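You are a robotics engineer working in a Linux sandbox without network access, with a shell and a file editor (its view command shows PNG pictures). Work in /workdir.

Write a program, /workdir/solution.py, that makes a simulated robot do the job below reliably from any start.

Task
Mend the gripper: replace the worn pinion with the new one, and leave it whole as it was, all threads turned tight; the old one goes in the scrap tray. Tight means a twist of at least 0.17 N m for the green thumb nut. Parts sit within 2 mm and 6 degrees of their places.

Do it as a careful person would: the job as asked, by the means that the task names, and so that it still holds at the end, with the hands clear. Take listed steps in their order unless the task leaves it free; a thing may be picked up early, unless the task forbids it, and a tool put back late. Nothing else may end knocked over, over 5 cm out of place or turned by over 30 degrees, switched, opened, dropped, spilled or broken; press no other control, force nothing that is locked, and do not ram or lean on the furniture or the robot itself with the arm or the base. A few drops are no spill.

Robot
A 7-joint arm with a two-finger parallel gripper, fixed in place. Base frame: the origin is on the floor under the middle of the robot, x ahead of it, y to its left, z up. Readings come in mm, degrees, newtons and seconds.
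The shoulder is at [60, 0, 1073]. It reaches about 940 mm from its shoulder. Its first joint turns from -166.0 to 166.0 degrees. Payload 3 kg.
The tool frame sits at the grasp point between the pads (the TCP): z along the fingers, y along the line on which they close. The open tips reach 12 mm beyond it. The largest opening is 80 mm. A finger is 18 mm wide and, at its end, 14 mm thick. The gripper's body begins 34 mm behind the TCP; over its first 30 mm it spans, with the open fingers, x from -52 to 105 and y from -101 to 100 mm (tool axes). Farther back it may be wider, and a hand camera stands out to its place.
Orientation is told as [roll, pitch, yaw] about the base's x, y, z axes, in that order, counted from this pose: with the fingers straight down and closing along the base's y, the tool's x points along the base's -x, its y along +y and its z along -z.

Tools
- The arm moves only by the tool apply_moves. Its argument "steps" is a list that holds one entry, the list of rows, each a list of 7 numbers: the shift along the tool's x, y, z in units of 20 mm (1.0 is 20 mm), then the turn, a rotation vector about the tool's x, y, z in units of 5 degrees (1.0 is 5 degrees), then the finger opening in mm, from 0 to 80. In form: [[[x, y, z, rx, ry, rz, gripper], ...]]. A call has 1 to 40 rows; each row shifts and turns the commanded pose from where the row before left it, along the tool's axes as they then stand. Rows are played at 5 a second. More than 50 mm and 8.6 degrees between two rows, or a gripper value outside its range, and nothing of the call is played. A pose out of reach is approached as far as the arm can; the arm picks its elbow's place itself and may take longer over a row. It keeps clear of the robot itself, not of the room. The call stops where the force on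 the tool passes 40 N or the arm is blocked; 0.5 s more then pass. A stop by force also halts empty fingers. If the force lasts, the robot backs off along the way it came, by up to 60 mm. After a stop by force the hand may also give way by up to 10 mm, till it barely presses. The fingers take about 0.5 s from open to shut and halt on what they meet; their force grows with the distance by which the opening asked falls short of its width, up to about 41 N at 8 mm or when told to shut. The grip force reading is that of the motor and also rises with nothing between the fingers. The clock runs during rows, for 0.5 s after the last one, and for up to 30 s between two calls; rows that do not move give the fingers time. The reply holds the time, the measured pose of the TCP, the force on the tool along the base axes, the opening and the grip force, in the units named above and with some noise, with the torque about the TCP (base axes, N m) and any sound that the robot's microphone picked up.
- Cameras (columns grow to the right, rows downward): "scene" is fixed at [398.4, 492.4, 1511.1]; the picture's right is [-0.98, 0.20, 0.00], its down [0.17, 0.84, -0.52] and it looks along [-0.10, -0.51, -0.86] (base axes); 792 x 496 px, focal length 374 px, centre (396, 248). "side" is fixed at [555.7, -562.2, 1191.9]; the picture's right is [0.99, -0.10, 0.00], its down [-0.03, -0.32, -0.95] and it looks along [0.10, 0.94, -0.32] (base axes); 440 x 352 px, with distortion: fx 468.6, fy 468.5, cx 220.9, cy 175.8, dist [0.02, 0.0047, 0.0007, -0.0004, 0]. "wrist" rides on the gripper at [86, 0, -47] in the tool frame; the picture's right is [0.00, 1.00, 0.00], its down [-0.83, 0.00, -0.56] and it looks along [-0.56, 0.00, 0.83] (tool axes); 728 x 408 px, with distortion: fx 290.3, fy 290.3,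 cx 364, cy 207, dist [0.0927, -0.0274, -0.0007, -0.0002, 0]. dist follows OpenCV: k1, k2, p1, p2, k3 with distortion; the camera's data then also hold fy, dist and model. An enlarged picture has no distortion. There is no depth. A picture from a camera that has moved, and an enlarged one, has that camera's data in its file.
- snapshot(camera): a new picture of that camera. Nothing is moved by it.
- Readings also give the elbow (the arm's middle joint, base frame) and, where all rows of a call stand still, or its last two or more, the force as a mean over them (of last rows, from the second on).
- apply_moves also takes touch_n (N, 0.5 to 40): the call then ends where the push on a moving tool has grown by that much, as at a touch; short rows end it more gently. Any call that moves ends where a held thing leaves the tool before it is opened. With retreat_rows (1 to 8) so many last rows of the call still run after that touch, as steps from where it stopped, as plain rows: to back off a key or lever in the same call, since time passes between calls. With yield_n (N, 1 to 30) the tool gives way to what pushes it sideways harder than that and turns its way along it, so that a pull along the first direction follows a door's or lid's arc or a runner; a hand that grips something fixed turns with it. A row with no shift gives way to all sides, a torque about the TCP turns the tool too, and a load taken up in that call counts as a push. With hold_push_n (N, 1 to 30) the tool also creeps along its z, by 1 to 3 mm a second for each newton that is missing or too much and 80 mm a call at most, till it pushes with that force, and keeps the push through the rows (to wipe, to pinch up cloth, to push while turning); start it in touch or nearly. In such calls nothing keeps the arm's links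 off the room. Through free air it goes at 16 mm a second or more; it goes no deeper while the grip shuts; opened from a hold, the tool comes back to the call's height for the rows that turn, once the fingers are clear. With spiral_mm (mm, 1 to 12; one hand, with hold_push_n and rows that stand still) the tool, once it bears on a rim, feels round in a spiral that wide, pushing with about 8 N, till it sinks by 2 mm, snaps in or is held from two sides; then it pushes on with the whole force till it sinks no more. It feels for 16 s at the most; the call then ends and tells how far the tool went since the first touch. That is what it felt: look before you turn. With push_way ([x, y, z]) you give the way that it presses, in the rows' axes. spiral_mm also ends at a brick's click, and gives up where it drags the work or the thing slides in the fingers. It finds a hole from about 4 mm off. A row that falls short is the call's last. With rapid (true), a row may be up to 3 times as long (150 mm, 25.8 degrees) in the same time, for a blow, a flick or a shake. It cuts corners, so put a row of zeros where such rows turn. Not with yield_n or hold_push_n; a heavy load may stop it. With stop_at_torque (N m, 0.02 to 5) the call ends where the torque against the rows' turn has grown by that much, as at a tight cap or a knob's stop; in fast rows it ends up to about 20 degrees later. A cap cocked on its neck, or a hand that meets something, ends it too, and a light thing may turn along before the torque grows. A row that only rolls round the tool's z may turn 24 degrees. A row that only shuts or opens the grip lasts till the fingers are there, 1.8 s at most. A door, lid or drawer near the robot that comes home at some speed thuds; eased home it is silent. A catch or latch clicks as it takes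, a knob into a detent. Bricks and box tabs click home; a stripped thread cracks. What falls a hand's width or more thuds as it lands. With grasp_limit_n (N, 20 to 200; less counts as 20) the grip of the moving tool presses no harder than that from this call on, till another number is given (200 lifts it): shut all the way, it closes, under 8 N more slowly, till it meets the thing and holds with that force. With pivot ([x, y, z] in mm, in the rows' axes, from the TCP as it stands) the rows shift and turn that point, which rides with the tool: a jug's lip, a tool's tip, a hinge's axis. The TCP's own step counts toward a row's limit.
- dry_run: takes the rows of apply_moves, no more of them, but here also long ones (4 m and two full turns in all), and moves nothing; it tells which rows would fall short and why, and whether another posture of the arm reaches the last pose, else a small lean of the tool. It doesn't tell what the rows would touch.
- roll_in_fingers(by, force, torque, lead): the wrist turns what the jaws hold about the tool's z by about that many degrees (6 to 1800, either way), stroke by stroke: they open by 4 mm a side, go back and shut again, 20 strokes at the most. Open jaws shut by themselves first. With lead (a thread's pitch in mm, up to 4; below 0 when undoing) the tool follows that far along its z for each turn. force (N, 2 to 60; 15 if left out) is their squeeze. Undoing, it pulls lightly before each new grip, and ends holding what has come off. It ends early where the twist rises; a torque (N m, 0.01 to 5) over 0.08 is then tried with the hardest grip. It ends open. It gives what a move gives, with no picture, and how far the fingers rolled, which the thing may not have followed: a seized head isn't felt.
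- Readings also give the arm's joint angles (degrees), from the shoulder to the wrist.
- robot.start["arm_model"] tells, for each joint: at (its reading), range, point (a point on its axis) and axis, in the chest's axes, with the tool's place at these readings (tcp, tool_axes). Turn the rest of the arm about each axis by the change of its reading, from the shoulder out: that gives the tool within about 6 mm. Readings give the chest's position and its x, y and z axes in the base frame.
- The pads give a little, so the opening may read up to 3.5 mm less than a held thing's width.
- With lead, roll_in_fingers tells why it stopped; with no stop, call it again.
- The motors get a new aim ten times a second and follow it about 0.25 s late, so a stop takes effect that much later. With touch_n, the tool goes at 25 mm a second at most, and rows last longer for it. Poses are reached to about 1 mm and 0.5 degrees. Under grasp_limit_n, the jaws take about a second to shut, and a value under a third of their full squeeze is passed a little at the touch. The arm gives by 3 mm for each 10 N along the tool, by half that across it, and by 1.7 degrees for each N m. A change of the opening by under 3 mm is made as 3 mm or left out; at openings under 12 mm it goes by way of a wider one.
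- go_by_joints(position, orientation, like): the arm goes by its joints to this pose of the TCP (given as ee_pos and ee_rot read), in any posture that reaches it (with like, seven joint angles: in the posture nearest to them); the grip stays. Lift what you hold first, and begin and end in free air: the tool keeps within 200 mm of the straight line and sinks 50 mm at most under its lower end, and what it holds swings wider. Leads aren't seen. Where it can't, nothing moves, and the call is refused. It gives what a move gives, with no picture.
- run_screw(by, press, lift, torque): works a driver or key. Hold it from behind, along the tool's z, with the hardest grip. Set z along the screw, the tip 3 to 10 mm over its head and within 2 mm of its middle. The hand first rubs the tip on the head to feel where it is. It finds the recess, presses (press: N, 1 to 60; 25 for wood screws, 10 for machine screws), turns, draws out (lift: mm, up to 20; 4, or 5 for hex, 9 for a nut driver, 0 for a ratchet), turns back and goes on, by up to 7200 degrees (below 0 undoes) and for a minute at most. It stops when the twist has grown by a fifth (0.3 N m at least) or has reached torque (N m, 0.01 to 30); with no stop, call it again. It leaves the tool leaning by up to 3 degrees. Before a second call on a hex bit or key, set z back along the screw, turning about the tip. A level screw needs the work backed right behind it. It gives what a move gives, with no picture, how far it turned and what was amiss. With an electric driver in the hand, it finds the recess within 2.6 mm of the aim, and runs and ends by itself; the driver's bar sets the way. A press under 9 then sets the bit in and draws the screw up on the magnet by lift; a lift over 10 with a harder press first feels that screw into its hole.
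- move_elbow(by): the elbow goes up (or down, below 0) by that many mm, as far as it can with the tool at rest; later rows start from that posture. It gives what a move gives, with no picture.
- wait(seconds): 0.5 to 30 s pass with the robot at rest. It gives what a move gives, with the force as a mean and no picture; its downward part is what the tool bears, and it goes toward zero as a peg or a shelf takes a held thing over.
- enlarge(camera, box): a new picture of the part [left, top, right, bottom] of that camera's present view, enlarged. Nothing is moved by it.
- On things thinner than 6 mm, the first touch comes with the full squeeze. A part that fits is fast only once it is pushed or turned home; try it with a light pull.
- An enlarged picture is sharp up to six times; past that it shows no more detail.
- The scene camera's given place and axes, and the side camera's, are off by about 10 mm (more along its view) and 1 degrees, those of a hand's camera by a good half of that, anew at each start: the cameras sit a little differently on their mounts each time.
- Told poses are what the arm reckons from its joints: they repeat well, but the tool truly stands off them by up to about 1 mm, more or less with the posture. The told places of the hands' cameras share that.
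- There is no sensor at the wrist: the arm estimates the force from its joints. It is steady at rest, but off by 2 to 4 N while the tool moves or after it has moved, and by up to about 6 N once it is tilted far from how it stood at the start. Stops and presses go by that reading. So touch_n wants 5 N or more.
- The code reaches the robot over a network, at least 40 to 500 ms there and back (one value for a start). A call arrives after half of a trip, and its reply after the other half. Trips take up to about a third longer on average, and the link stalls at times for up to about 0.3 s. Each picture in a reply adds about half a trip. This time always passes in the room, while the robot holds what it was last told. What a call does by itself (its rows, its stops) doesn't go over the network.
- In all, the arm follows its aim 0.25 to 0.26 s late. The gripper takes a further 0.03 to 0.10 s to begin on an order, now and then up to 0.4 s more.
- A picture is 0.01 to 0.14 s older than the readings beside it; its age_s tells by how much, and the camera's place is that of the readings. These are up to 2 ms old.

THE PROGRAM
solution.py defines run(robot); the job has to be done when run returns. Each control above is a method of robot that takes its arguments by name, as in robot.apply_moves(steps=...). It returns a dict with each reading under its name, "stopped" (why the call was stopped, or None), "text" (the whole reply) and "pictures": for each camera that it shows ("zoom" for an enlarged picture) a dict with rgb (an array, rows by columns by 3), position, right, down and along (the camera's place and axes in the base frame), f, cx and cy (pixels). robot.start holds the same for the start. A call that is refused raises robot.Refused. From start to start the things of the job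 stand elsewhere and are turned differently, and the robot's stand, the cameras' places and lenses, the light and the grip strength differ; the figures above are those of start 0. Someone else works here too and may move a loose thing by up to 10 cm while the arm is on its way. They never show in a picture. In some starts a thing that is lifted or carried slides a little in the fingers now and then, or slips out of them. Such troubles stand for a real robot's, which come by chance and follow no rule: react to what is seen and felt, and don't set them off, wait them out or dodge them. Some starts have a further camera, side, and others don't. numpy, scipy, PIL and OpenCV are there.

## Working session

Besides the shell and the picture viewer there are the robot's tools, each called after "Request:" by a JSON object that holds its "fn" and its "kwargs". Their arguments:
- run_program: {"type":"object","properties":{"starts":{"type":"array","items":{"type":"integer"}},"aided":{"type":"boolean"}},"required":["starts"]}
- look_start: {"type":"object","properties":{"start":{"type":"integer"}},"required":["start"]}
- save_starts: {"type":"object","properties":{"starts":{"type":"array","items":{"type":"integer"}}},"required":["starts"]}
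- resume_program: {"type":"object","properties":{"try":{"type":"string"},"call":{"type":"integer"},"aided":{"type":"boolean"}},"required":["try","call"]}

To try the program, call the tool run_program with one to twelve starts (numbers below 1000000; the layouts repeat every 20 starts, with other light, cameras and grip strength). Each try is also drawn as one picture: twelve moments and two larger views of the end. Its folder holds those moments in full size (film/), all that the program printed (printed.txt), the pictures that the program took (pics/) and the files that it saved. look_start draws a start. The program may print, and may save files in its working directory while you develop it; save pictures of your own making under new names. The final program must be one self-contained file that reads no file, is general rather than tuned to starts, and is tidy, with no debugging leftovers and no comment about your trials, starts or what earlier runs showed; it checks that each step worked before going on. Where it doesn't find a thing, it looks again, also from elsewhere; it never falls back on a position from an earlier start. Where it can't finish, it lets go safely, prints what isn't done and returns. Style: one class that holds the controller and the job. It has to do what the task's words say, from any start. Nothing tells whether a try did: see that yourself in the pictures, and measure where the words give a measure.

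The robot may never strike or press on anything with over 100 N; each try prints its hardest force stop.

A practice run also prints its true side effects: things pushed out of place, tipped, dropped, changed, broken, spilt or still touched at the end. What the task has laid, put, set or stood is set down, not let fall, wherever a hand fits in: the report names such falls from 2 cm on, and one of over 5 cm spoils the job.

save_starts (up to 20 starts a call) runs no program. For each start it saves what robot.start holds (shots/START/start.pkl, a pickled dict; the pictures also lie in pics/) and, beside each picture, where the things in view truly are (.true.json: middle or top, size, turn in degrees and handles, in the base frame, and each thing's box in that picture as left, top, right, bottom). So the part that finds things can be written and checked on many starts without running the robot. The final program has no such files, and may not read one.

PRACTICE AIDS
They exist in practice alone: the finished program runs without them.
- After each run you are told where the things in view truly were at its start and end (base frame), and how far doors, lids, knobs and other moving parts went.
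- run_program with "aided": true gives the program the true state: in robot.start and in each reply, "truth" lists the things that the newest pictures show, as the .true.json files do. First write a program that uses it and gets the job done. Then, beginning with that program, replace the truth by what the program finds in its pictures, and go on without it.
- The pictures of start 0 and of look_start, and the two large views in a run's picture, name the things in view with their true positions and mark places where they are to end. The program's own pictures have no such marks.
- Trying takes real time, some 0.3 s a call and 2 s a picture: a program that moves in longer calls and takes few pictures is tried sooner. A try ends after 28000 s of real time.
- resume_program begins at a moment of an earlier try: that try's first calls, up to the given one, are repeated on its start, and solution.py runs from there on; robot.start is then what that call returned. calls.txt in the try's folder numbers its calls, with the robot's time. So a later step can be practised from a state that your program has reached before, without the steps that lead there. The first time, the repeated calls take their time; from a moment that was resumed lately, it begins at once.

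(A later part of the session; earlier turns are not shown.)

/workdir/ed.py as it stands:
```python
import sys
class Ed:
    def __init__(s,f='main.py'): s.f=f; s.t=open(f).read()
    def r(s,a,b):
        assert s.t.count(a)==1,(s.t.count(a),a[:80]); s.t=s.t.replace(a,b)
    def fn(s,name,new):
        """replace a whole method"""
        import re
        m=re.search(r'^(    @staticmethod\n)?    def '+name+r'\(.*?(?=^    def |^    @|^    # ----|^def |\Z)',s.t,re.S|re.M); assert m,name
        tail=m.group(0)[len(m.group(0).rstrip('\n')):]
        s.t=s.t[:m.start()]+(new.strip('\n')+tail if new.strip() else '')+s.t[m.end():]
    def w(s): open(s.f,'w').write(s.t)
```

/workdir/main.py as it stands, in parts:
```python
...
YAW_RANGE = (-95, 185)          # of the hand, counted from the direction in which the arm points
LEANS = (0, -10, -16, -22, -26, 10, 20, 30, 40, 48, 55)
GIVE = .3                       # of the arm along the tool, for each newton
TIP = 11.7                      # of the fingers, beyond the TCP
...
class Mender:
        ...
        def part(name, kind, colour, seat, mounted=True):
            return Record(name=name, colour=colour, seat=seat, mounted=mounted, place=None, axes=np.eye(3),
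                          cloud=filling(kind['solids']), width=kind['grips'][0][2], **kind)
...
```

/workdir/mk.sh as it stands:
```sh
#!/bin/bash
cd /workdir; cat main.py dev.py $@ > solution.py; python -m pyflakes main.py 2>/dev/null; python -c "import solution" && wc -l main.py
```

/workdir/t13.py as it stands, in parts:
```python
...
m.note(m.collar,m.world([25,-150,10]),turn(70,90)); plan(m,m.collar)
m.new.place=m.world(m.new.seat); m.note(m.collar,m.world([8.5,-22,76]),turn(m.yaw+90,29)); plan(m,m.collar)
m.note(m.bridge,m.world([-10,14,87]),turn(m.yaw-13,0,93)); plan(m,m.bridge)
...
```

```bash
cd /workdir && cat > e8.py <<'E'
from ed import Ed
e=Ed()
e.r('''                for slack, beside in ((14, 0), (8, 0), (8, -6), (8, 6)):
                    straight = square and not beside
                    for back in [part.rise - site] if straight else (0, 3, 6, 8, 10, 11.5, 13):
                        place = part.place + site * part.axes[:, 2] + tool @ [beside, 0, back]
                        extra = 60 * (not straight) + 3 * (14 - slack) + 8 * abs(beside) + 30 * max(back - 11, 0)
                        yield Record(cost=cost + extra + 2 * back, pose=np.r_[place, angles], body=bodies[slack],
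                                     grip=grip, opening=width + slack, straight=straight)
''','''                for slack, beside in product(bodies, (0, -6, 6)):
                    straight = square and not beside
                    for back in [part.rise - site] if straight else (2, 6, 8, 10, 11.5, 13):
                        place = part.place + site * part.axes[:, 2] + tool @ [beside, 0, back]
                        inset = min(TIP - back, 9 - abs(beside))
                        extra = 0 if straight else 90 - 4 * inset + 20 * max(1 - inset, 0) + abs(beside)
                        yield Record(cost=cost + extra - 3 * slack, pose=np.r_[place, angles], body=bodies[slack],
                                     grip=grip, opening=width + slack, straight=straight)
''')
e.r("cost = 3 * left + abs(lean) / 2","cost = 4 * left + abs(lean) / 2")
e.r("those with little slack in the opening, or with the TCP far back from the site or beside it.","those with little slack in the opening, or with the site near the edge of the pads.")
e.w()
E
python e8.py; sed -i 's/^m.new.place=m.world(m.new.seat);/m.new.place=m.world(m.new.seat); m.new.axes=m.axes;/' t13.py; python t13.py
```

```text
new pinion [-40.4  83.7  26. ] [  0. -26. -12.] -5 30 57 4.4s
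   put (array([-154.4,    0.4,   26. ]), array([  0., -26.,  40.]), 0)
new pinion [ 77.5 -48.6  26. ] [  0. -26. 188.] -5 30 61 2.4s
   put (array([-154.4,    0.4,   26. ]), array([  0., -26.,  40.]), 0)
near nut [ 71.3 -33.2  16.8] [ 0. 30. 29.] -4.5 37 121 4.3s
   put (array([-145. , -110.6,   16.8]), array([  0.,  30., -20.]), 0)
near nut [  26.1 -148.5   16. ] [ -0. -22.  98.] -4.5 37 473 1.3s
   put (array([-145.9, -108.6,   14.6]), array([  0.,  48., -20.]), 110)
near nut [  23.6 -149.6   17.2] [ 0. 30. 30.] -4.5 37 176 0.9s
   put (array([-149.6, -100.9,   17.3]), array([  0., -22., 160.]), 38)
new pinion [  23.4 -152.1   22.4] [ -0. -26.  98.] -17 45 437 1.2s
   put (array([-145.4, -109.8,   19.9]), array([  0.,  55., -20.]), 99)
new pinion [  15.  -154.7   18. ] [ -0.   0. 160.] -11 36 377 1.4s
   put (array([-150. , -100. ,   17.9]), array([  0.,   0., -40.]), 90)
collar [  20.9 -151.9   16. ] [ -0.   0. 160.] -4.5 23 390 0.6s
   put (array([-150., -100.,   16.]), array([  0.,   0., -40.]), 90)
collar [  8.5 -18.2  83.6] [  1.   0. 138.] -4.5 33 87 3.0s
   put (array([-1.487e+02, -1.000e-01,  1.810e+01]), array([  0., -22.,  40.]), 7)
bridge [-2.8 45.1 94.7] [ -0.   0. 122.] -32 64 180 2.8s
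   put (array([-151.2,   13. ,   19.3]), array([  0.,  48., 140.]), 45)
bridge [   1.2 -171.8   42.1] [ 17. -26. 114.] -32 64 472 1.3s
   put (array([-152.2,   23.6,   19. ]), array([  0.,  55., 140.]), 98)
near nut [-148.2 -100.    16. ] [ -0. -22.  44.] -4.5 37 470 0.6s
   put (array([-145.9, -108.6,   14.7]), array([  0.,  48., -20.]), 110)
near nut [-149.  -100.    19.2] [  0. -26.  45.] -4.5 37 82 0.2s
   put (array([-147.7, -104.9,   15.8]), array([  0.,  48., -20.]), 16)
new pinion [-135.6 -100.    21.4] [  0. -26.  45.] -17 45 74 0.2s
   put (array([-147.4, -105.5,   14.5]), array([  0.,  48., -20.]), 16)
collar [-147.7 -100.    15.6] [  0. -22.  45.] -4.5 33 88 0.2s
   put (array([-148.1, -104. ,   14.5]), array([  0.,  48., -20.]), 20)
```

```bash
cd /workdir && sed -i 's/30, 40, 48, 55)/30, 40, 48, 52, 56)/' main.py && ./mk.sh x3.py
```

```text
1247 main.py
```

Request:
{"fn": "run_program", "kwargs": {"starts": [1,4,7,9,11,14,24,36,37,3,5,10], "aided": true}}

```text
start 1: the program ran to its end; ended at 1738 s after 555 calls; force stops 0; side effects: none; picture: runs/019_start1/film.png
truly, at the start (base frame, mm): gripper jaw middle [575.0, 221.0, 811.0], turned -45.0 degrees; gripper jaw middle [549.0, 225.0, 811.0], turned 135.0 degrees; pinion middle [436.0, 186.0, 731.0], turned 126.0 degrees; gripper bridge middle [562.0, 223.0, 810.0], turned -45.0 degrees; green thumb nut middle [528.0, 189.0, 822.0], turned -45.0 degrees; green thumb nut middle [596.0, 257.0, 822.0], turned -45.0 degrees; worn pinion middle [562.0, 223.0, 789.0], turned -45.0 degrees; scrap top [513.0, 98.0, 724.0], turned 95.0 degrees; scrap tray middle [513.0, 98.0, 734.0], turned 95.0 degrees; USB cable connector middle [629.0, -195.0, 723.0], turned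 -135.0 degrees
truly, at the end (base frame, mm): gripper jaw middle [574.0, 222.0, 811.0], turned -46.0 degrees; gripper jaw middle [549.0, 225.0, 811.0], turned 135.0 degrees; pinion middle [436.0, 186.0, 731.0], turned 126.0 degrees; brass collar middle [562.0, 223.0, 805.0], turned -42.0 degrees; gripper bridge middle [812.0, 68.0, 736.0], turned -45.0 degrees; green thumb nut middle [415.0, 274.0, 726.0], turned 17.0 degrees; green thumb nut middle [675.0, 286.0, 726.0], turned 15.0 degrees; worn pinion middle [562.0, 223.0, 789.0], turned -42.0 degrees; scrap top [513.0, 98.0, 724.0], turned 95.0 degrees; gripper leaflet middle [873.0, 372.0, 853.0], turned -54.0 degrees; scrap tray middle [513.0, 98.0, 734.0], turned 95.0 degrees
Trouble with the bridge: it slipped out of the fingers.
Trouble with the bridge: it was not found.
Trouble with the bridge: it was not found.
Trouble with the bridge: it was not found.
Stopped: the troubles with the bridge did not end.
Not done: remove the bridge, remove the collar, remove the worn pinion, fit the new pinion, fit the collar, fit the bridge, fit the near nut, fit the far nut
END calls 555 t 1738 cpu 1585

start 4: the program ran to its end; ended at 1516 s after 561 calls; force stops 0; side effects: none; picture: runs/019_start4/film.png
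truly, at the start (base frame, mm): gripper jaw middle [646.0, 220.0, 811.0], turned -45.0 degrees; gripper jaw middle [620.0, 225.0, 811.0], turned 135.0 degrees; pinion middle [746.0, 169.0, 731.0], turned 63.0 degrees; gripper bridge middle [633.0, 223.0, 810.0], turned -45.0 degrees; green thumb nut middle [599.0, 189.0, 822.0], turned -45.0 degrees; green thumb nut middle [667.0, 257.0, 822.0], turned -45.0 degrees; worn pinion middle [633.0, 223.0, 789.0], turned -45.0 degrees; scrap top [803.0, 81.0, 724.0], turned -45.0 degrees
truly, at the end (base frame, mm): gripper jaw middle [646.0, 220.0, 811.0], turned -45.0 degrees; gripper jaw middle [620.0, 225.0, 811.0], turned 135.0 degrees; pinion middle [746.0, 169.0, 731.0], turned 63.0 degrees; brass collar middle [633.0, 223.0, 804.0], turned -45.0 degrees; gripper bridge middle [460.0, 137.0, 740.0], turned -32.0 degrees; green thumb nut middle [588.0, 104.0, 726.0], turned -104.0 degrees; green thumb nut middle [769.0, 262.0, 726.0], turned 11.0 degrees; worn pinion middle [633.0, 223.0, 789.0], turned -45.0 degrees; scrap top [803.0, 81.0, 724.0], turned -45.0 degrees; gripper leaflet middle [923.0, 399.0, 853.0], turned -26.0 degrees; scrap tray middle [803.0, 81.0, 734.0], turned -45.0 degrees
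Trouble with the bridge: it slipped out of the fingers.
Trouble with the bridge: it was not found.
Trouble with the bridge: it was not found.
Trouble with the bridge: it was not found.
Stopped: the troubles with the bridge did not end.
Not done: remove the bridge, remove the collar, remove the worn pinion, fit the new pinion, fit the collar, fit the bridge, fit the near nut, fit the far nut
END calls 561 t 1516 cpu 1203

start 7: the program ran to its end; ended at 389 s after 169 calls; force stops 0; side effects: none; picture: runs/019_start7/film.png
truly, at the start (base frame, mm): gripper jaw middle [540.0, 327.0, 811.0], turned -45.0 degrees; gripper jaw middle [514.0, 331.0, 811.0], turned 135.0 degrees; pinion middle [254.0, 351.0, 731.0], turned -21.0 degrees; gripper bridge middle [527.0, 329.0, 810.0], turned -45.0 degrees; green thumb nut middle [493.0, 295.0, 822.0], turned -45.0 degrees; green thumb nut middle [561.0, 363.0, 822.0], turned -45.0 degrees; worn pinion middle [527.0, 329.0, 789.0], turned -45.0 degrees; scrap top [400.0, 257.0, 724.0], turned -97.0 degrees; scrap tray middle [400.0, 257.0, 734.0], turned -97.0 degrees
truly, at the end (base frame, mm): gripper jaw middle [540.0, 327.0, 811.0], turned -45.0 degrees; gripper jaw middle [514.0, 331.0, 811.0], turned 135.0 degrees; pinion middle [254.0, 351.0, 731.0], turned -21.0 degrees; gripper bridge middle [527.0, 329.0, 810.0], turned -45.0 degrees; green thumb nut middle [504.0, 187.0, 726.0], turned -93.0 degrees; green thumb nut middle [596.0, 351.0, 726.0], turned 111.0 degrees; worn pinion middle [527.0, 329.0, 789.0], turned -45.0 degrees; scrap top [400.0, 257.0, 724.0], turned -97.0 degrees; gripper leaflet middle [792.0, 459.0, 853.0], turned -42.0 degrees; scrap tray middle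 [400.0, 257.0, 734.0], turned -97.0 degrees
Trouble with the far nut: it slipped out of the fingers.
Trouble with the far nut: there is no room to take it.
Trouble with the far nut: there is no room to take it.
Trouble with the far nut: there is no room to take it.
Stopped: the troubles with the far nut did not end.
Not done: remove the far nut, remove the bridge, remove the collar, remove the worn pinion, fit the new pinion, fit the collar, fit the bridge, fit the near nut, fit the far nut
END calls 169 t 388 cpu 41

start 9: the program ran to its end; ended at 1737 s after 650 calls; force stops 0; side effects: gr bridge on the floor; picture: runs/019_start9/film.png
truly, at the start (base frame, mm): gripper jaw middle [575.0, 291.0, 811.0], turned -45.0 degrees; gripper jaw middle [549.0, 296.0, 811.0], turned 135.0 degrees; pinion middle [520.0, 459.0, 731.0], turned 164.0 degrees; brass collar middle [562.0, 294.0, 804.0], turned -45.0 degrees; gripper bridge middle [562.0, 294.0, 810.0], turned -45.0 degrees; green thumb nut middle [528.0, 260.0, 822.0], turned -45.0 degrees; green thumb nut middle [596.0, 328.0, 822.0], turned -45.0 degrees; worn pinion middle [562.0, 294.0, 789.0], turned -45.0 degrees; scrap top [732.0, 152.0, 724.0], turned -45.0 degrees; scrap tray middle [732.0, 152.0, 734.0], turned -45.0 degrees
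truly, at the end (base frame, mm): gripper jaw middle [575.0, 291.0, 811.0], turned -45.0 degrees; gripper jaw middle [549.0, 296.0, 811.0], turned 135.0 degrees; pinion middle [520.0, 459.0, 731.0], turned 164.0 degrees; brass collar middle [562.0, 294.0, 804.0], turned -45.0 degrees; gripper bridge middle [-66.0, 766.0, 16.0], turned 129.0 degrees; green thumb nut middle [471.0, 197.0, 726.0], turned -145.0 degrees; green thumb nut middle [765.0, 287.0, 726.0], turned -163.0 degrees; worn pinion middle [562.0, 294.0, 789.0], turned -45.0 degrees; scrap top [732.0, 152.0, 724.0], turned -45.0 degrees; gripper leaflet middle [699.0, 537.0, 853.0], turned -31.0 degrees; scrap tray middle [732.0, 152.0, 734.0], turned -45.0 degrees
Trouble with the far nut: it slipped out of the fingers.
Trouble with the bridge: it slipped out of the fingers.
Trouble with the bridge: it was not found.
Trouble with the bridge: it was not found.
Trouble with the bridge: it was not found.
Stopped: the troubles with the bridge did not end.
Not done: remove the bridge, remove the collar, remove the worn pinion, fit the new pinion, fit the collar, fit the bridge, fit the near nut, fit the far nut
END calls 650 t 1737 cpu 1408

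start 11: the program ran to its end; ended at 506 s after 270 calls; force stops 0; side effects: none; picture: runs/019_start11/film.png
truly, at the start (base frame, mm): gripper jaw middle [613.0, -251.0, 811.0], turned -90.0 degrees; gripper jaw middle [597.0, -229.0, 811.0], turned 90.0 degrees; pinion middle [592.0, -364.0, 731.0], turned -17.0 degrees; gripper bridge middle [605.0, -240.0, 810.0], turned -90.0 degrees; green thumb nut middle [557.0, -240.0, 822.0], turned -90.0 degrees; green thumb nut middle [653.0, -240.0, 822.0], turned -90.0 degrees; worn pinion middle [605.0, -240.0, 789.0], turned -90.0 degrees; scrap top [625.0, -460.0, 724.0], turned -90.0 degrees; USB cable connector middle [357.0, -582.0, 723.0], turned -180.0 degrees; USB cable connector middle [416.0, -630.0, 723.0], turned 0.0 degrees; USB cable middle [410.0, -640.0, 722.0]
truly, at the end (base frame, mm): gripper jaw middle [613.0, -251.0, 811.0], turned -90.0 degrees; gripper jaw middle [597.0, -229.0, 811.0], turned 90.0 degrees; pinion middle [592.0, -364.0, 731.0], turned -17.0 degrees; brass collar middle [457.0, -132.0, 724.0], turned -20.0 degrees; gripper bridge middle [537.0, -67.0, 740.0], turned -93.0 degrees; green thumb nut middle [488.0, -292.0, 726.0], turned -147.0 degrees; green thumb nut middle [665.0, -52.0, 726.0], turned -58.0 degrees; worn pinion middle [606.0, -253.0, 795.0], turned -72.0 degrees; scrap top [625.0, -460.0, 724.0], turned -90.0 degrees; scrap tray middle [625.0, -460.0, 734.0], turned -90.0 degrees; gripper leaflet middle [874.0, -164.0, 853.0], turned -89.0 degrees; USB cable connector middle [416.0, -630.0, 723.0], turned 0.0 degrees; ream of paper middle [720.0, -730.0, 746.0], turned 170.0 degrees; USB cable middle [410.0, -640.0, 722.0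]; USB cable connector middle [357.0, -582.0, 723.0], turned -180.0 degrees
Trouble with the far nut: it slipped out of the fingers.
Trouble with the collar: it slipped out of the fingers.
Trouble with the worn pinion: it slipped out of the fingers.
Trouble with the worn pinion: a pose is out of reach.
Trouble with the worn pinion: a pose is out of reach.
Trouble with the worn pinion: a pose is out of reach.
Stopped: the troubles with the worn pinion did not end.
Not done: remove the worn pinion, fit the new pinion, fit the collar, fit the bridge, fit the near nut, fit the far nut
The hand could not be drawn clear: a pose is out of reach.
END calls 270 t 506 cpu 48

start 14: the program ran to its end; ended at 438 s after 223 calls; force stops 0; side effects: gr nut1 on the floor; picture: runs/019_start14/film.png
truly, at the start (base frame, mm): gripper jaw middle [646.0, 362.0, 811.0], turned -45.0 degrees; gripper jaw middle [620.0, 367.0, 811.0], turned 135.0 degrees; pinion middle [512.0, 305.0, 731.0], turned 157.0 degrees; gripper bridge middle [633.0, 364.0, 810.0], turned -45.0 degrees; green thumb nut middle [599.0, 330.0, 822.0], turned -45.0 degrees; green thumb nut middle [667.0, 398.0, 822.0], turned -45.0 degrees; worn pinion middle [633.0, 364.0, 789.0], turned -45.0 degrees; scrap top [803.0, 223.0, 724.0], turned -45.0 degrees
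truly, at the end (base frame, mm): gripper jaw middle [646.0, 362.0, 811.0], turned -45.0 degrees; gripper jaw middle [620.0, 367.0, 811.0], turned 135.0 degrees; pinion middle [512.0, 305.0, 731.0], turned 157.0 degrees; gripper bridge middle [633.0, 364.0, 810.0], turned -45.0 degrees; green thumb nut middle [587.0, 247.0, 726.0], turned -114.0 degrees; green thumb nut middle [-408.0, 1201.0, 12.0], turned -34.0 degrees; worn pinion middle [633.0, 364.0, 789.0], turned -45.0 degrees; scrap top [803.0, 223.0, 724.0], turned -45.0 degrees; gripper leaflet middle [830.0, 489.0, 853.0], turned -33.0 degrees; scrap tray middle [803.0, 223.0, 734.0], turned -45.0 degrees
Trouble with the far nut: it slipped out of the fingers.
Trouble with the far nut: it was not found.
Trouble with the far nut: it was not found.
Trouble with the far nut: it was not found.
Stopped: the troubles with the far nut did not end.
Not done: remove the far nut, remove the bridge, remove the collar, remove the worn pinion, fit the new pinion, fit the collar, fit the bridge, fit the near nut, fit the far nut
END calls 223 t 438 cpu 32

start 24: the program ran to its end; ended at 2258 s after 904 calls; force stops 0; side effects: none; picture: runs/019_start24/film.png
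truly, at the start (base frame, mm): gripper jaw middle [646.0, 220.0, 811.0], turned -45.0 degrees; gripper jaw middle [620.0, 225.0, 811.0], turned 135.0 degrees; pinion middle [746.0, 169.0, 731.0], turned 63.0 degrees; gripper bridge middle [633.0, 223.0, 810.0], turned -45.0 degrees; green thumb nut middle [599.0, 189.0, 822.0], turned -45.0 degrees; green thumb nut middle [667.0, 257.0, 822.0], turned -45.0 degrees; worn pinion middle [633.0, 223.0, 789.0], turned -45.0 degrees; scrap top [803.0, 81.0, 724.0], turned -45.0 degrees; USB cable connector middle [699.0, -195.0, 723.0], turned -135.0 degrees; USB cable connector middle [775.0, -187.0, 723.0], turned 45.0 degrees
truly, at the end (base frame, mm): gripper jaw middle [646.0, 221.0, 811.0], turned -45.0 degrees; gripper jaw middle [620.0, 225.0, 811.0], turned 135.0 degrees; pinion middle [633.0, 223.0, 789.0], turned 84.0 degrees; brass collar middle [633.0, 223.0, 804.0], turned -66.0 degrees; gripper bridge middle [548.0, 422.0, 736.0], turned -119.0 degrees; green thumb nut middle [588.0, 104.0, 726.0], turned -104.0 degrees; green thumb nut middle [769.0, 263.0, 726.0], turned 9.0 degrees; worn pinion middle [806.0, 79.0, 735.0], turned -109.0 degrees; scrap top [803.0, 81.0, 724.0], turned -45.0 degrees; gripper leaflet middle [923.0, 399.0, 853.0], turned -26.0 degrees; scrap tray middle [803.0, 81.0, 734.0], turned -45.0 degrees
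Trouble with the bridge: it slipped out of the fingers.
Trouble with the bridge: it slipped out of the fingers.
Trouble with the bridge: it was not found.
Trouble with the bridge: it was not found.
Trouble with the bridge: it was not found.
Stopped: the troubles with the bridge did not end.
Not done: fit the bridge, fit the near nut, fit the far nut
END calls 904 t 2258 cpu 1276

start 36: the program ran to its end; ended at 373 s after 200 calls; force stops 0; side effects: none; picture: runs/019_start36/film.png
truly, at the start (base frame, mm): gripper jaw middle [575.0, 291.0, 811.0], turned -45.0 degrees; gripper jaw middle [549.0, 296.0, 811.0], turned 135.0 degrees; pinion middle [479.0, 323.0, 731.0], turned -115.0 degrees; gripper bridge middle [562.0, 294.0, 810.0], turned -45.0 degrees; green thumb nut middle [528.0, 260.0, 822.0], turned -45.0 degrees; green thumb nut middle [596.0, 328.0, 822.0], turned -45.0 degrees; worn pinion middle [562.0, 294.0, 789.0], turned -45.0 degrees; scrap top [732.0, 152.0, 724.0], turned -45.0 degrees
truly, at the end (base frame, mm): gripper jaw middle [575.0, 291.0, 811.0], turned -45.0 degrees; gripper jaw middle [549.0, 296.0, 811.0], turned 135.0 degrees; pinion middle [479.0, 323.0, 731.0], turned -115.0 degrees; gripper bridge middle [562.0, 294.0, 810.0], turned -45.0 degrees; green thumb nut middle [562.0, 131.0, 726.0], turned 7.0 degrees; green thumb nut middle [633.0, 312.0, 726.0], turned 12.0 degrees; worn pinion middle [562.0, 294.0, 789.0], turned -45.0 degrees; scrap top [732.0, 152.0, 724.0], turned -45.0 degrees; gripper leaflet middle [733.0, 535.0, 853.0], turned -44.0 degrees; scrap tray middle [732.0, 152.0, 734.0], turned -45.0 degrees
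Trouble with the near nut: it slipped out of the fingers.
Trouble with the far nut: it slipped out of the fingers.
Trouble with the far nut: there is no room to take it.
Trouble with the far nut: there is no room to take it.
Trouble with the far nut: there is no room to take it.
Stopped: the troubles with the far nut did not end.
Not done: remove the far nut, remove the bridge, remove the collar, remove the worn pinion, fit the new pinion, fit the collar, fit the bridge, fit the near nut, fit the far nut
END calls 200 t 373 cpu 39

start 37: the program ran to its end; ended at 3303 s after 914 calls; force stops 0; side effects: none; picture: runs/019_start37/film.png
truly, at the start (base frame, mm): gripper jaw middle [717.0, 362.0, 811.0], turned -45.0 degrees; gripper jaw middle [690.0, 366.0, 811.0], turned 135.0 degrees; pinion middle [698.0, 218.0, 731.0], turned -86.0 degrees; gripper bridge middle [704.0, 364.0, 810.0], turned -45.0 degrees; green thumb nut middle [670.0, 330.0, 822.0], turned -45.0 degrees; green thumb nut middle [738.0, 398.0, 822.0], turned -45.0 degrees; worn pinion middle [704.0, 364.0, 789.0], turned -45.0 degrees; scrap top [873.0, 223.0, 724.0], turned -45.0 degrees
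truly, at the end (base frame, mm): gripper jaw middle [717.0, 362.0, 811.0], turned -45.0 degrees; gripper jaw middle [689.0, 368.0, 811.0], turned 135.0 degrees; pinion middle [698.0, 218.0, 731.0], turned -86.0 degrees; brass collar middle [703.0, 364.0, 804.0], turned -51.0 degrees; gripper bridge middle [527.0, 450.0, 736.0], turned -81.0 degrees; green thumb nut middle [612.0, 267.0, 726.0], turned -137.0 degrees; green thumb nut middle [668.0, 505.0, 726.0], turned 122.0 degrees; worn pinion middle [703.0, 364.0, 789.0], turned -51.0 degrees; scrap top [873.0, 223.0, 724.0], turned -45.0 degrees; gripper leaflet middle [931.0, 512.0, 853.0], turned -64.0 degrees; scrap tray middle [873.0, 223.0, 734.0], turned -45.0 degrees
Trouble with the bridge: it slipped out of the fingers.
Trouble with the bridge: it was not found.
Trouble with the bridge: it was not found.
Trouble with the bridge: it was not found.
Stopped: the troubles with the bridge did not end.
Not done: remove the bridge, remove the collar, remove the worn pinion, fit the new pinion, fit the collar, fit the bridge, fit the near nut, fit the far nut
END calls 914 t 3302 cpu 2637

start 3: the program ran to its end; ended at 434 s after 222 calls; force stops 0; side effects: none; picture: runs/019_start3/film.png
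truly, at the start (base frame, mm): gripper jaw middle [575.0, 362.0, 811.0], turned -45.0 degrees; gripper jaw middle [549.0, 366.0, 811.0], turned 135.0 degrees; pinion middle [514.0, 511.0, 731.0], turned 136.0 degrees; brass collar middle [562.0, 364.0, 804.0], turned -45.0 degrees; gripper bridge middle [562.0, 364.0, 810.0], turned -45.0 degrees; green thumb nut middle [528.0, 330.0, 822.0], turned -45.0 degrees; green thumb nut middle [596.0, 398.0, 822.0], turned -45.0 degrees; worn pinion middle [562.0, 364.0, 789.0], turned -45.0 degrees; scrap top [493.0, 251.0, 724.0], turned 3.0 degrees; scrap tray middle [493.0, 251.0, 734.0], turned 3.0 degrees
truly, at the end (base frame, mm): gripper jaw middle [575.0, 362.0, 811.0], turned -45.0 degrees; gripper jaw middle [549.0, 366.0, 811.0], turned 135.0 degrees; pinion middle [514.0, 511.0, 731.0], turned 136.0 degrees; brass collar middle [562.0, 364.0, 804.0], turned -45.0 degrees; gripper bridge middle [562.0, 364.0, 810.0], turned -45.0 degrees; green thumb nut middle [381.0, 403.0, 726.0], turned -28.0 degrees; green thumb nut middle [629.0, 368.0, 726.0], turned 69.0 degrees; worn pinion middle [562.0, 364.0, 789.0], turned -45.0 degrees; scrap top [493.0, 251.0, 724.0], turned 3.0 degrees; gripper leaflet middle [648.0, 599.0, 853.0], turned -45.0 degrees; scrap tray middle [493.0, 251.0, 734.0], turned 3.0 degrees
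Trouble with the near nut: it slipped out of the fingers.
Trouble with the far nut: it slipped out of the fingers.
Trouble with the far nut: there is no room to take it.
Trouble with the far nut: there is no room to take it.
Trouble with the far nut: there is no room to take it.
Stopped: the troubles with the far nut did not end.
Not done: remove the far nut, remove the bridge, remove the collar, remove the worn pinion, fit the new pinion, fit the collar, fit the bridge, fit the near nut, fit the far nut
END calls 222 t 434 cpu 57

start 5: the program ran to its end; ended at 246 s after 124 calls; force stops 0; side effects: none; picture: runs/019_start5/film.png
truly, at the start (base frame, mm): gripper jaw middle [611.0, 397.0, 811.0], turned -45.0 degrees; gripper jaw middle [584.0, 402.0, 811.0], turned 135.0 degrees; pinion middle [610.0, 190.0, 731.0], turned 158.0 degrees; brass collar middle [598.0, 400.0, 804.0], turned -45.0 degrees; gripper bridge middle [598.0, 400.0, 810.0], turned -45.0 degrees; green thumb nut middle [564.0, 366.0, 822.0], turned -45.0 degrees; green thumb nut middle [631.0, 433.0, 822.0], turned -45.0 degrees; worn pinion middle [598.0, 400.0, 789.0], turned -45.0 degrees; scrap top [767.0, 258.0, 724.0], turned -45.0 degrees
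truly, at the end (base frame, mm): gripper jaw middle [611.0, 397.0, 811.0], turned -45.0 degrees; gripper jaw middle [584.0, 402.0, 811.0], turned 135.0 degrees; pinion middle [610.0, 190.0, 731.0], turned 158.0 degrees; brass collar middle [598.0, 400.0, 804.0], turned -45.0 degrees; gripper bridge middle [598.0, 400.0, 810.0], turned -45.0 degrees; green thumb nut middle [557.0, 336.0, 726.0], turned -28.0 degrees; green thumb nut middle [631.0, 433.0, 822.0], turned -45.0 degrees; worn pinion middle [598.0, 400.0, 789.0], turned -45.0 degrees; scrap top [767.0, 258.0, 724.0], turned -45.0 degrees; scrap tray middle [767.0, 258.0, 734.0], turned -45.0 degrees; gripper leaflet middle [701.0, 566.0, 853.0], turned -40.0 degrees
Trouble with the near nut: it slipped out of the fingers.
Trouble with the near nut: there is no room to take it.
Trouble with the near nut: there is no room to take it.
Trouble with the near nut: there is no room to take it.
Stopped: the troubles with the near nut did not end.
Not done: remove the near nut, remove the far nut, remove the bridge, remove the collar, remove the worn pinion, fit the new pinion, fit the collar, fit the bridge, fit the near nut, fit the far nut
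END calls 124 t 246 cpu 34

start 10: the program ran to its end; ended at 1394 s after 615 calls; force stops 0; side effects: none; picture: runs/019_start10/film.png
truly, at the start (base frame, mm): gripper jaw middle [681.0, 327.0, 811.0], turned -45.0 degrees; gripper jaw middle [655.0, 331.0, 811.0], turned 135.0 degrees; pinion middle [523.0, 354.0, 731.0], turned 58.0 degrees; gripper bridge middle [668.0, 329.0, 810.0], turned -45.0 degrees; green thumb nut middle [634.0, 295.0, 822.0], turned -45.0 degrees; green thumb nut middle [702.0, 363.0, 822.0], turned -45.0 degrees; worn pinion middle [668.0, 329.0, 789.0], turned -45.0 degrees; scrap top [653.0, 211.0, 724.0], turned -52.0 degrees
truly, at the end (base frame, mm): gripper jaw middle [681.0, 327.0, 811.0], turned -45.0 degrees; gripper jaw middle [656.0, 331.0, 811.0], turned 135.0 degrees; pinion middle [523.0, 354.0, 731.0], turned 58.0 degrees; brass collar middle [668.0, 329.0, 804.0], turned -44.0 degrees; gripper bridge middle [446.0, 608.0, 733.0], turned 98.0 degrees; green thumb nut middle [408.0, 425.0, 726.0], turned 27.0 degrees; green thumb nut middle [804.0, 256.0, 726.0], turned -5.0 degrees; worn pinion middle [668.0, 329.0, 789.0], turned -44.0 degrees; scrap top [653.0, 211.0, 724.0], turned -52.0 degrees; gripper leaflet middle [879.0, 494.0, 853.0], turned -28.0 degrees; scrap tray middle [653.0, 211.0, 734.0], turned -52.0 degrees
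Trouble with the near nut: it slipped out of the fingers.
Trouble with the bridge: it slipped out of the fingers.
Trouble with the bridge: it was not found.
Trouble with the bridge: it was not found.
Trouble with the bridge: it was not found.
Stopped: the troubles with the bridge did not end.
Not done: remove the bridge, remove the collar, remove the worn pinion, fit the new pinion, fit the collar, fit the bridge, fit the near nut, fit the far nut
END calls 615 t 1394 cpu 621
```

```bash
cd /workdir; for s in 1 4 10 24 37 9; do echo "--- $s"; grep -h "SHAPE\|DROP\|GRASP br\|PUT br\|candidates ->" runs/019_start$s/log.txt | sed 's/views \[[^]]*\]//; s/true gripper bridge//' | awk '/DROP \(.bridge/{p=1} p' | cut -c1-170 | head -8; done
```

```text
--- 1
DROP ('bridge', 'off') -1.5 -66.1 178.0
   candidates -> ['66 -280 20', '110 344 20', '-100 236 20', '-102 152 20', '34 342 20']
   SHAPE bridge  from[68.0 -282.0 21.5] at[69.0 -295.7 21.5] tilt 134 x[1.00 0.01 0.02] score 0.17  err[1.8 -9.4 6.1] tilt90 cpu 16
   SHAPE bridge  from[68.0 -282.0 21.5] at[69.0 -296.1 21.2] tilt 134 x[1.00 0.00 0.00] score 0.18  err[1.9 -9.7 5.8] tilt90 cpu 20
   SHAPE bridge  from[68.0 -282.0 21.5] at[68.0 -296.0 21.5] tilt 134 x[1.00 -0.01 -0.01] score 0.17  err[0.9 -9.7 6.1] tilt90 cpu 13
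   SHAPE bridge  from[112.0 358.1 9.8] at[99.5 353.2 19.8] tilt 174 x[1.00 -0.02 0.01] score 0.25  err[32.4 639.5 4.4] tilt90 cpu 19
   SHAPE bridge  from[112.0 358.1 9.8] at[102.5 353.3 19.3] tilt 177 x[1.00 -0.01 0.02] score 0.27  err[35.4 639.7 3.9] tilt90 cpu 29
   SHAPE bridge  from[112.0 358.1 9.8] at[99.9 352.9 20.4] tilt 173 x[1.00 -0.01 0.05] score 0.25  err[32.8 639.2 5.0] tilt90 cpu 13
--- 4
DROP ('bridge', 'off') -15.2 38.6 177.3
   candidates -> ['58 340 20', '134 342 20', '-88 -222 20', '-90 -104 20', '-90 -14 20']
   SHAPE bridge  from[53.9 360.2 12.7] at[93.3 350.4 21.9] tilt 58 x[1.00 -0.08 -0.00] score 0.11  err[275.9 289.4 1.7] tilt180 cpu 13
   SHAPE bridge  from[53.9 360.2 12.7] at[95.0 352.5 20.1] tilt 173 x[1.00 -0.01 -0.00] score 0.32  err[277.6 291.4 -0.1] tilt180 cpu 24
   SHAPE bridge  from[53.9 360.2 12.7] at[94.1 352.6 19.9] tilt 174 x[1.00 -0.02 0.00] score 0.26  err[276.7 291.6 -0.3] tilt180 cpu 14
   SHAPE bridge  from[121.9 358.1 9.8] at[114.6 354.0 20.1] tilt 173 x[1.00 0.01 0.00] score 0.31  err[297.2 292.9 -0.1] tilt180 cpu 19
   SHAPE bridge  from[121.9 358.1 9.8] at[107.4 351.8 20.1] tilt 126 x[1.00 -0.05 0.07] score 0.13  err[290.0 290.7 -0.1] tilt180 cpu 23
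   SHAPE bridge  from[121.9 358.1 9.8] at[114.1 350.7 20.2] tilt 125 x[1.00 -0.06 0.05] score 0.16  err[296.7 289.6 -0.0] tilt180 cpu 14
--- 10
DROP ('bridge', 'off') 8.0 58.3 177.0
   candidates -> ['-92 122 20', '-90 238 20', '-92 46 20', '-90 -140 20', '-88 -228 20']
   SHAPE bridge  from[-39.7 -16.7 18.9] at[-17.0 -25.8 47.5] tilt 91 x[0.48 -0.60 0.64] score 0.00  err[-57.8 -379.3 34.1] tilt132 cpu 31
   SHAPE bridge  from[-39.7 -16.7 18.9] at[-16.4 -25.6 47.0] tilt 93 x[0.49 -0.60 0.63] score 0.00  err[-57.2 -379.1 33.6] tilt132 cpu 21
   SHAPE bridge  from[-39.7 -16.7 18.9] at[-26.5 -19.1 25.0] tilt 100 x[0.22 -0.96 0.17] score 0.00  err[-67.3 -372.6 11.6] tilt132 cpu 27
   candidates -> ['-92 120 20', '-90 238 20', '-86 -230 20', '-92 42 20', '-90 -140 20']
   SHAPE bridge  from[-16.7 -48.0 66.4] at[-21.8 -23.8 72.8] tilt 83 x[0.59 -0.81 0.06] score 0.00  err[-62.6 -377.3 59.4] tilt132 cpu 20
   SHAPE bridge  from[-16.7 -48.0 66.4] at[-21.7 -23.3 73.2] tilt 82 x[0.57 -0.82 0.07] score 0.00  err[-62.5 -376.8 59.8] tilt132 cpu 15
--- 24
DROP ('bridge', 'off') -8.4 21.1 177.9
   candidates -> ['-92 -246 20', '-88 222 20', '-92 -154 20', '-94 -48 20', '-92 40 20']
   SHAPE bridge  from[34.9 24.5 93.1] at[-10.0 21.8 87.3] tilt 2 x[1.00 -0.02 0.03] score 0.55  err[0.5 -0.1 -1.2] tilt1 cpu 17
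   GRASP bridge [-10.6 21.4 108.1] [-1.5 0.0 132.7] grip -5,21 open 35 straight False cost 36 cpu 2.3
   PUT bridge [-4.0 204.2 40.6] [0.0 0.0 131.3] tilt 2
   GRASP bridge [-2.4 204.4 39.6] [-0.0 0.0 132.4] grip -5,21 open 35 straight True cost -42 cpu 1.0
   PUT bridge [-4.0 204.3 40.1] [0.0 0.0 131.3] tilt 0
   GRASP bridge [-3.4 203.9 39.6] [-0.0 0.0 131.4] grip -5,21 open 35 straight True cost -42 cpu 1.3
--- 37
DROP ('bridge', 'off') -5.5 14.2 178.0
   candidates -> ['60 344 20', '196 340 20', '-86 272 20', '86 32 20', '-84 -218 20']
   SHAPE bridge  from[53.9 358.1 18.6] at[70.3 350.9 19.0] tilt 123 x[1.00 -0.08 0.04] score 0.16  err[70.0 315.3 -66.3] tilt132 cpu 18
   SHAPE bridge  from[53.9 358.1 18.6] at[69.8 350.5 19.0] tilt 122 x[0.99 -0.10 0.03] score 0.15  err[69.5 314.9 -66.3] tilt132 cpu 25
   SHAPE bridge  from[53.9 358.1 18.6] at[70.9 350.8 19.2] tilt 124 x[1.00 -0.08 0.04] score 0.16  err[70.6 315.2 -66.1] tilt132 cpu 12
   SHAPE bridge  from[183.8 356.1 4.0] at[138.1 353.9 19.0] tilt 179 x[1.00 -0.02 0.01] score 0.25  err[137.8 318.3 -66.3] tilt132 cpu 19
   SHAPE bridge  from[183.8 356.1 4.0] at[136.8 353.7 19.3] tilt 178 x[1.00 -0.00 -0.00] score 0.34  err[136.5 318.0 -66.0] tilt132 cpu 12
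   SHAPE bridge  from[183.8 356.1 4.0] at[136.8 353.6 19.2] tilt 180 x[1.00 0.00 -0.01] score 0.33  err[136.5 318.0 -66.1] tilt132 cpu 13
--- 9
DROP ('bridge', 'off') -23.6 59.8 177.3
   candidates -> ['64 340 20', '140 348 20', '-90 -228 20', '-92 -138 20', '-94 -40 20']
   SHAPE bridge  from[53.9 358.2 18.6] at[76.7 353.0 21.2] tilt 62 x[0.99 -0.12 0.00] score 0.00  err[186.6 -424.3 725.7] tilt90 cpu 18
   SHAPE bridge  from[53.9 358.2 18.6] at[76.4 350.2 18.7] tilt 121 x[0.99 -0.10 0.05] score 0.00  err[186.3 -427.1 723.2] tilt90 cpu 18
   SHAPE bridge  from[53.9 358.2 18.6] at[77.3 350.0 18.9] tilt 120 x[0.99 -0.10 0.04] score 0.00  err[187.2 -427.4 723.4] tilt90 cpu 24
   SHAPE bridge  from[129.9 362.1 9.8] at[97.4 355.9 22.3] tilt 56 x[1.00 0.01 0.00] score 0.00  err[207.2 -421.4 726.8] tilt90 cpu 13
   SHAPE bridge  from[129.9 362.1 9.8] at[101.9 353.6 18.9] tilt 122 x[1.00 0.02 -0.04] score 0.00  err[211.7 -423.8 723.4] tilt90 cpu 11
   SHAPE bridge  from[129.9 362.1 9.8] at[103.9 353.6 19.2] tilt 123 x[1.00 0.02 -0.02] score 0.00  err[213.8 -423.8 723.7] tilt90 cpu 21
```

```bash
cd /workdir && ls runs | sed 's/_start.*//' | uniq -c | tr '\n' ' '; echo; for f in runs/0{0,1}*_start*/log.txt; do case $f in *017_*|*019_*) continue;; esac; grep -H -i -B2 -m1 "left the\|leaves\|slipped\|thud" $f | cut -c1-230; done
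```

```text
      1 002       1 003       1 004       1 005       1 006       1 007       1 008       3 009      12 010       3 011      12 012       3 013       1 014      12 015       1 016      12 017      12 018      12 019 
runs/012_start34/log.txt-go 32.5 p[512.4 303.3 890.0] r[0.0 0.0 45.3] F[-0.6 0.3 -0.8] M[0.11 0.0 0.01] w15.6 g42.1 q3 17.3 
runs/012_start34/log.txt-   REL 1 [-0.2 -0.6 16. ] yaw 111 tilt 0 [513.0, 303.0, 874.0] 15.6
runs/012_start34/log.txt:go 33.8 p[544.3 318.7 890.1] r[0.1 0.3 68.4] F[-0.6 -0.1 0.3] M[0.09 -0.17 0.17] w0.0 g32.1 q3 19.9 heard: thud stopped in row 3: the held thing left the tool; the commanded pose is now the measured one
runs/012_start35/log.txt-go 33.6 p[456.0 174.5 889.5] r[0.1 0.1 44.9] F[1.2 0.6 -2.3] M[0.02 0.07 -0.1] w4.7 g0.0 q3 -23.2 
runs/012_start35/log.txt-   REL 1 [ 31.2   7.8 133.6] yaw -103 tilt 91 [428.0, 158.0, 756.0] 4.7
runs/012_start35/log.txt:go 34.6 p[457.5 176.3 890.7] r[0.1 0.0 45.9] F[-0.2 -0.1 -0.5] M[-0.21 -0.11 0.01] w0.0 g29.2 q3 -23.1 stopped in row 1: the held thing left the tool; the commanded pose is now the measured one
runs/015_start13/log.txt-== lay_aside 
runs/015_start13/log.txt-#116 291s travel<put_down [0.6 -0.2 179.3] [0.1 0.2 135.1] F[0.5 1.3 -0.3] Mz0.11 w20.5 g39 
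runs/015_start13/log.txt:#117 293s travel<put_down [-115.9 -132.7 178.9] [-0.2 0.0 138.0] F[-0.3 1.5 -0.2] Mz0.16 w0.0 g30 heard: thud stopped in row 6: the held thing left the tool; the commanded pose is now the measured one
runs/015_start19/log.txt-== thread_on 
runs/015_start19/log.txt-#218 394s travel<thread_on [-99.8 -100.2 152.3] [0.2 0.0 57.3] F[1.8 0.9 0.7] Mz0.02 w19.2 g40 
runs/015_start19/log.txt:#219 396s travel<thread_on [-41.0 -42.5 152.5] [0.0 0.0 102.6] F[1.4 0.5 -1.0] Mz0.02 w0.0 g31 heard: thud stopped in row 6: the held thing left the tool; the commanded pose is now the measured one
runs/015_start35/log.txt-#116 254s feel<lift_off [0.2 -0.5 135.6] [-0.2 -0.1 135.0] F[1.1 0.3 -2.8] Mz0.03 w20.8 g38 
runs/015_start35/log.txt-== lay_aside 
runs/015_start35/log.txt:#117 255s travel<put_down [-0.1 -0.1 177.0] [-0.2 -0.1 135.0] F[0.2 0.9 -1.3] Mz0.0 w0.0 g30 stopped in row 3: the held thing left the tool; the commanded pose is now the measured one
runs/015_start45/log.txt-== thread_on 
runs/015_start45/log.txt-#227 468s travel<thread_on [-131.1 -3.8 138.0] [-0.1 0.1 44.3] F[0.8 -1.7 -1.3] Mz-0.08 w22.4 g41 
runs/015_start45/log.txt:#228 471s travel<thread_on [-89.9 -1.8 137.6] [0.1 0.1 133.3] F[-0.1 -2.1 -0.2] Mz-0.15 w0.0 g32 heard: thud stopped in row 12: the held thing left the tool; the commanded pose is now the measured onegrep: runs/00*_start*/log.txt: No such file or directory
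```

```bash
cd /workdir && for s in 24 37; do echo "--- $s"; grep -h "SHAPE\|DROP\|GRASP br\|PUT br\|candidates ->\|TROUBLE" runs/019_start$s/log.txt | sed 's/true gripper bridge//' | awk '/DROP \(.bridge/{p=1} p' | grep -v "err\[[-0-9. ]*[0-9][0-9][0-9]\.\|err\[[-0-9.]* -*[3-9][0-9]\." | cut -c1-170 | sed -n '1,22p'; done; grep -A22 "DROP ('worn" runs/019_start11/log.txt | tail -3 | cut -c1-250;  grep -B4 -m1 "TROUBLE remove worn pinion a pose" runs/019_start11/log.txt | cut -c1-350; grep -A4 "DROP ('bridge" runs/019_start9/log.txt | cut -c1-250
```

```text
--- 24
DROP ('bridge', 'off') -8.4 21.1 177.9
TROUBLE remove bridge it slipped out of the fingers
   candidates -> ['-92 -246 20', '-88 222 20', '-92 -154 20', '-94 -48 20', '-92 40 20']
   SHAPE bridge views [188, 190, 192, 194, 196] from[34.9 24.5 93.1] at[-10.0 21.8 87.3] tilt 2 x[1.00 -0.02 0.03] score 0.55  err[0.5 -0.1 -1.2] tilt1 cpu 17
   GRASP bridge [-10.6 21.4 108.1] [-1.5 0.0 132.7] grip -5,21 open 35 straight False cost 36 cpu 2.3
   PUT bridge [-4.0 204.2 40.6] [0.0 0.0 131.3] tilt 2
   GRASP bridge [-2.4 204.4 39.6] [-0.0 0.0 132.4] grip -5,21 open 35 straight True cost -42 cpu 1.0
   PUT bridge [-4.0 204.3 40.1] [0.0 0.0 131.3] tilt 0
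   GRASP bridge [-3.4 203.9 39.6] [-0.0 0.0 131.4] grip -5,21 open 35 straight True cost -42 cpu 1.3
DROP ('bridge', 'on') -0.8 45.7 177.4
TROUBLE fit bridge it slipped out of the fingers
   candidates -> ['-92 -150 20', '-90 -238 20', '-92 -48 20', '-88 220 20', '-92 42 20']
   SHAPE bridge views [376, 378, 380, 382, 384] from[-17.6 30.4 84.2] at[2.4 31.4 84.8] tilt 91 x[0.99 0.11 0.01] score 0.46  err[-0.5 0.3 -0.7] tilt90 cpu 16
   GRASP bridge [0.9 43.5 95.0] [-0.8 0.0 141.4] grip -32,50 open 64 straight False cost 185 cpu 3.2
   PUT bridge [11.5 205.7 20.2] [0.0 56.0 51.3] tilt 35
   SHAPE bridge views [399, 401, 403, 405, 407] from[-39.4 203.3 15.9] at[-36.5 219.7 17.8] tilt 77 x[0.01 -1.00 -0.01] score 0.00  err[-6.9 17.4 1.3] tilt110 cpu 21
   SHAPE bridge views [399, 401, 403, 405, 407] from[-39.4 203.3 15.9] at[-30.6 201.8 16.5] tilt 103 x[0.00 -1.00 0.00] score 0.40  err[-0.9 -0.4 0.0] tilt110 cpu 18
   GRASP bridge [-14.2 201.8 23.8] [-0.0 -26.0 45.1] grip -32,50 open 64 straight False cost 148 cpu 0.9
   PUT bridge [-8.4 205.3 14.5] [0.0 48.0 51.3] tilt 29
   SHAPE bridge views [421, 423, 425, 427, 429] from[-55.4 204.1 4.0] at[-53.3 200.3 16.1] tilt 95 x[0.11 -0.99 0.00] score 0.33  err[-2.5 -0.5 -0.4] tilt110 cpu 15
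   SHAPE bridge views [421, 423, 425, 427, 429] from[-55.4 204.1 4.0] at[-53.4 200.8 15.9] tilt 95 x[0.11 -0.99 -0.00] score 0.33  err[-2.5 0.0 -0.6] tilt110 cpu 22
   SHAPE bridge views [421, 423, 425, 427, 429] from[-55.4 204.1 4.0] at[-53.5 200.1 16.0] tilt 94 x[0.11 -0.99 -0.00] score 0.34  err[-2.6 -0.7 -0.5] tilt110 cpu 16
--- 37
DROP ('bridge', 'off') -5.5 14.2 178.0
TROUBLE remove bridge it slipped out of the fingers
   candidates -> ['60 344 20', '196 340 20', '-86 272 20', '86 32 20', '-84 -218 20']
   SHAPE bridge views [165, 167, 169, 171, 173] from[67.8 21.8 44.8] at[37.2 15.6 57.8] tilt 105 x[0.26 -0.48 -0.84] score 0.15  err[36.9 -20.0 -27.5] tilt132 cpu 14
   SHAPE bridge views [165, 167, 169, 171, 173] from[67.8 21.8 44.8] at[50.3 15.4 56.0] tilt 99 x[0.48 -0.28 -0.83] score 0.15  err[50.0 -20.2 -29.3] tilt132 cpu 13
   SHAPE bridge views [165, 167, 169, 171, 173] from[67.8 21.8 44.8] at[31.8 23.6 58.1] tilt 115 x[0.31 -0.34 -0.89] score 0.16  err[31.5 -12.0 -27.2] tilt132 cpu 14
   SHAPE bridge views [187, 189, 191, 193, 195] from[-21.0 39.6 69.4] at[-1.3 35.3 84.9] tilt 127 x[0.99 -0.15 -0.04] score 0.48  err[-1.6 -0.3 -0.4] tilt132 cpu 14
   GRASP bridge [0.7 44.8 98.2] [2.4 0.0 126.3] grip -32,50 open 64 straight False cost 312 cpu 3.1
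   PUT bridge [-45.3 218.0 19.4] [0.0 52.0 109.4] tilt 75
   SHAPE bridge views [210, 212, 214, 216, 218] from[-35.3 185.3 22.0] at[-55.0 194.8 16.6] tilt 102 x[0.90 -0.43 0.00] score 0.40  err[-1.1 -1.9 -0.7] tilt110 cpu 12
   GRASP bridge [-47.9 209.6 23.6] [-0.1 -26.0 109.2] grip -32,50 open 64 straight False cost 142 cpu 0.5
   PUT bridge [-45.3 213.3 14.5] [0.0 48.0 99.4] tilt 28
   SHAPE bridge views [232, 234, 236, 238, 240] from[-80.7 197.4 24.0] at[-64.2 185.6 16.1] tilt 91 x[0.81 -0.58 0.01] score 0.00  err[-1.1 -0.4 -0.2] tilt90 cpu 20
   SHAPE bridge views [232, 234, 236, 238, 240] from[-80.7 197.4 24.0] at[-64.2 185.8 15.6] tilt 91 x[0.81 -0.58 0.00] score 0.00  err[-1.1 -0.3 -0.7] tilt90 cpu 21
   SHAPE bridge views [232, 234, 236, 238, 240] from[-80.7 197.4 24.0] at[-63.9 186.0 16.3] tilt 92 x[0.81 -0.58 0.01] score 0.00  err[-0.9 -0.0 0.0] tilt90 cpu 20
   candidates -> ['-70 180 20', '60 344 20', '196 340 20', '-88 272 20', '-82 -220 20']
   SHAPE bridge views [248, 250, 252, 254, 256] from[-68.0 182.0 21.5] at[-63.9 187.2 16.1] tilt 97 x[0.81 -0.58 0.00] score 0.00  err[-0.9 1.1 -0.2] tilt90 cpu 17
   SHAPE bridge views [248, 250, 252, 254, 256] from[-68.0 182.0 21.5] at[-63.8 187.3 16.1] tilt 98 x[0.81 -0.59 -0.00] score 0.00  err[-0.7 1.2 -0.2] tilt90 cpu 22
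   SHAPE bridge views [248, 250, 252, 254, 256] from[-68.0 182.0 21.5] at[-63.5 187.3 16.2] tilt 98 x[0.81 -0.58 0.00] score 0.00  err[-0.5 1.2 -0.1] tilt90 cpu 15
   candidates -> ['-70 180 20', '60 342 20', '196 340 20', '-88 270 20', '-84 -218 20']
   SHAPE bridge views [318, 320, 322, 324, 326] from[-68.0 182.0 21.5] at[-63.1 187.8 16.3] tilt 99 x[0.81 -0.58 -0.00] score 0.00  err[-0.1 1.7 0.0] tilt90 cpu 22
   SHAPE bridge views [318, 320, 322, 324, 326] from[-68.0 182.0 21.5] at[-63.2 187.0 16.0] tilt 98 x[0.81 -0.59 0.00] score 0.00  err[-0.1 0.9 -0.3] tilt90 cpu 15
== free_hand 
#254 482s dropping<grip [39.4 -155.9 185.0] [-0.3 0.0 30.7] F[-0.3 1.4 1.6] Mz-0.13 w60.0 g0 
#255 484s dropping<feel [40.4 -154.8 215.2] [-0.3 0.0 30.7] F[-0.6 0.4 -1.0] Mz-0.23 w60.0 g0 
   TRUTH jaw 9.1 -11.8 91.3 y0 t0; jaw -6.9 10.2 91.3 y-180 t0; pinion -11.7 -124.8 11.3 y73 t0; bridge -67.1 172.1 20.3 y-3 t0; nut -115.8 -52.9 6.3 y-57 t0; nut 60.9 187.3 6.3 y32 t0; pinion 2.1 -13.8 75.3 y18 t82; tray 21.4 -220.8 14.3 y0 t0
== remove worn pinion
== scrap 
#253 481s dropping<travel [39.4 -155.7 184.5] [-0.3 0.1 30.8] F[-0.3 1.4 1.8] Mz-0.12 w50.0 g0 out of reach, approached as far as the arm can: row 5 (row 5: joint 1 at its end (1 is at the shoulder); short by 14.0 mm and 0.0 degrees)
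TROUBLE remove worn pinion a pose is out of reach
DROP ('bridge', 'off') -23.6 59.8 177.3
#176 330s dropping<travel [-32.5 82.0 177.3] [0.0 0.0 132.7] F[1.4 0.8 -1.7] Mz0.03 w26.5 g0 
#177 331s dropping<grip [-32.5 82.0 177.4] [0.0 0.0 132.7] F[1.3 0.8 -1.6] Mz0.01 w0.0 g32 heard: thud, thud
TROUBLE remove bridge it slipped out of the fingers
== free_hand 
```

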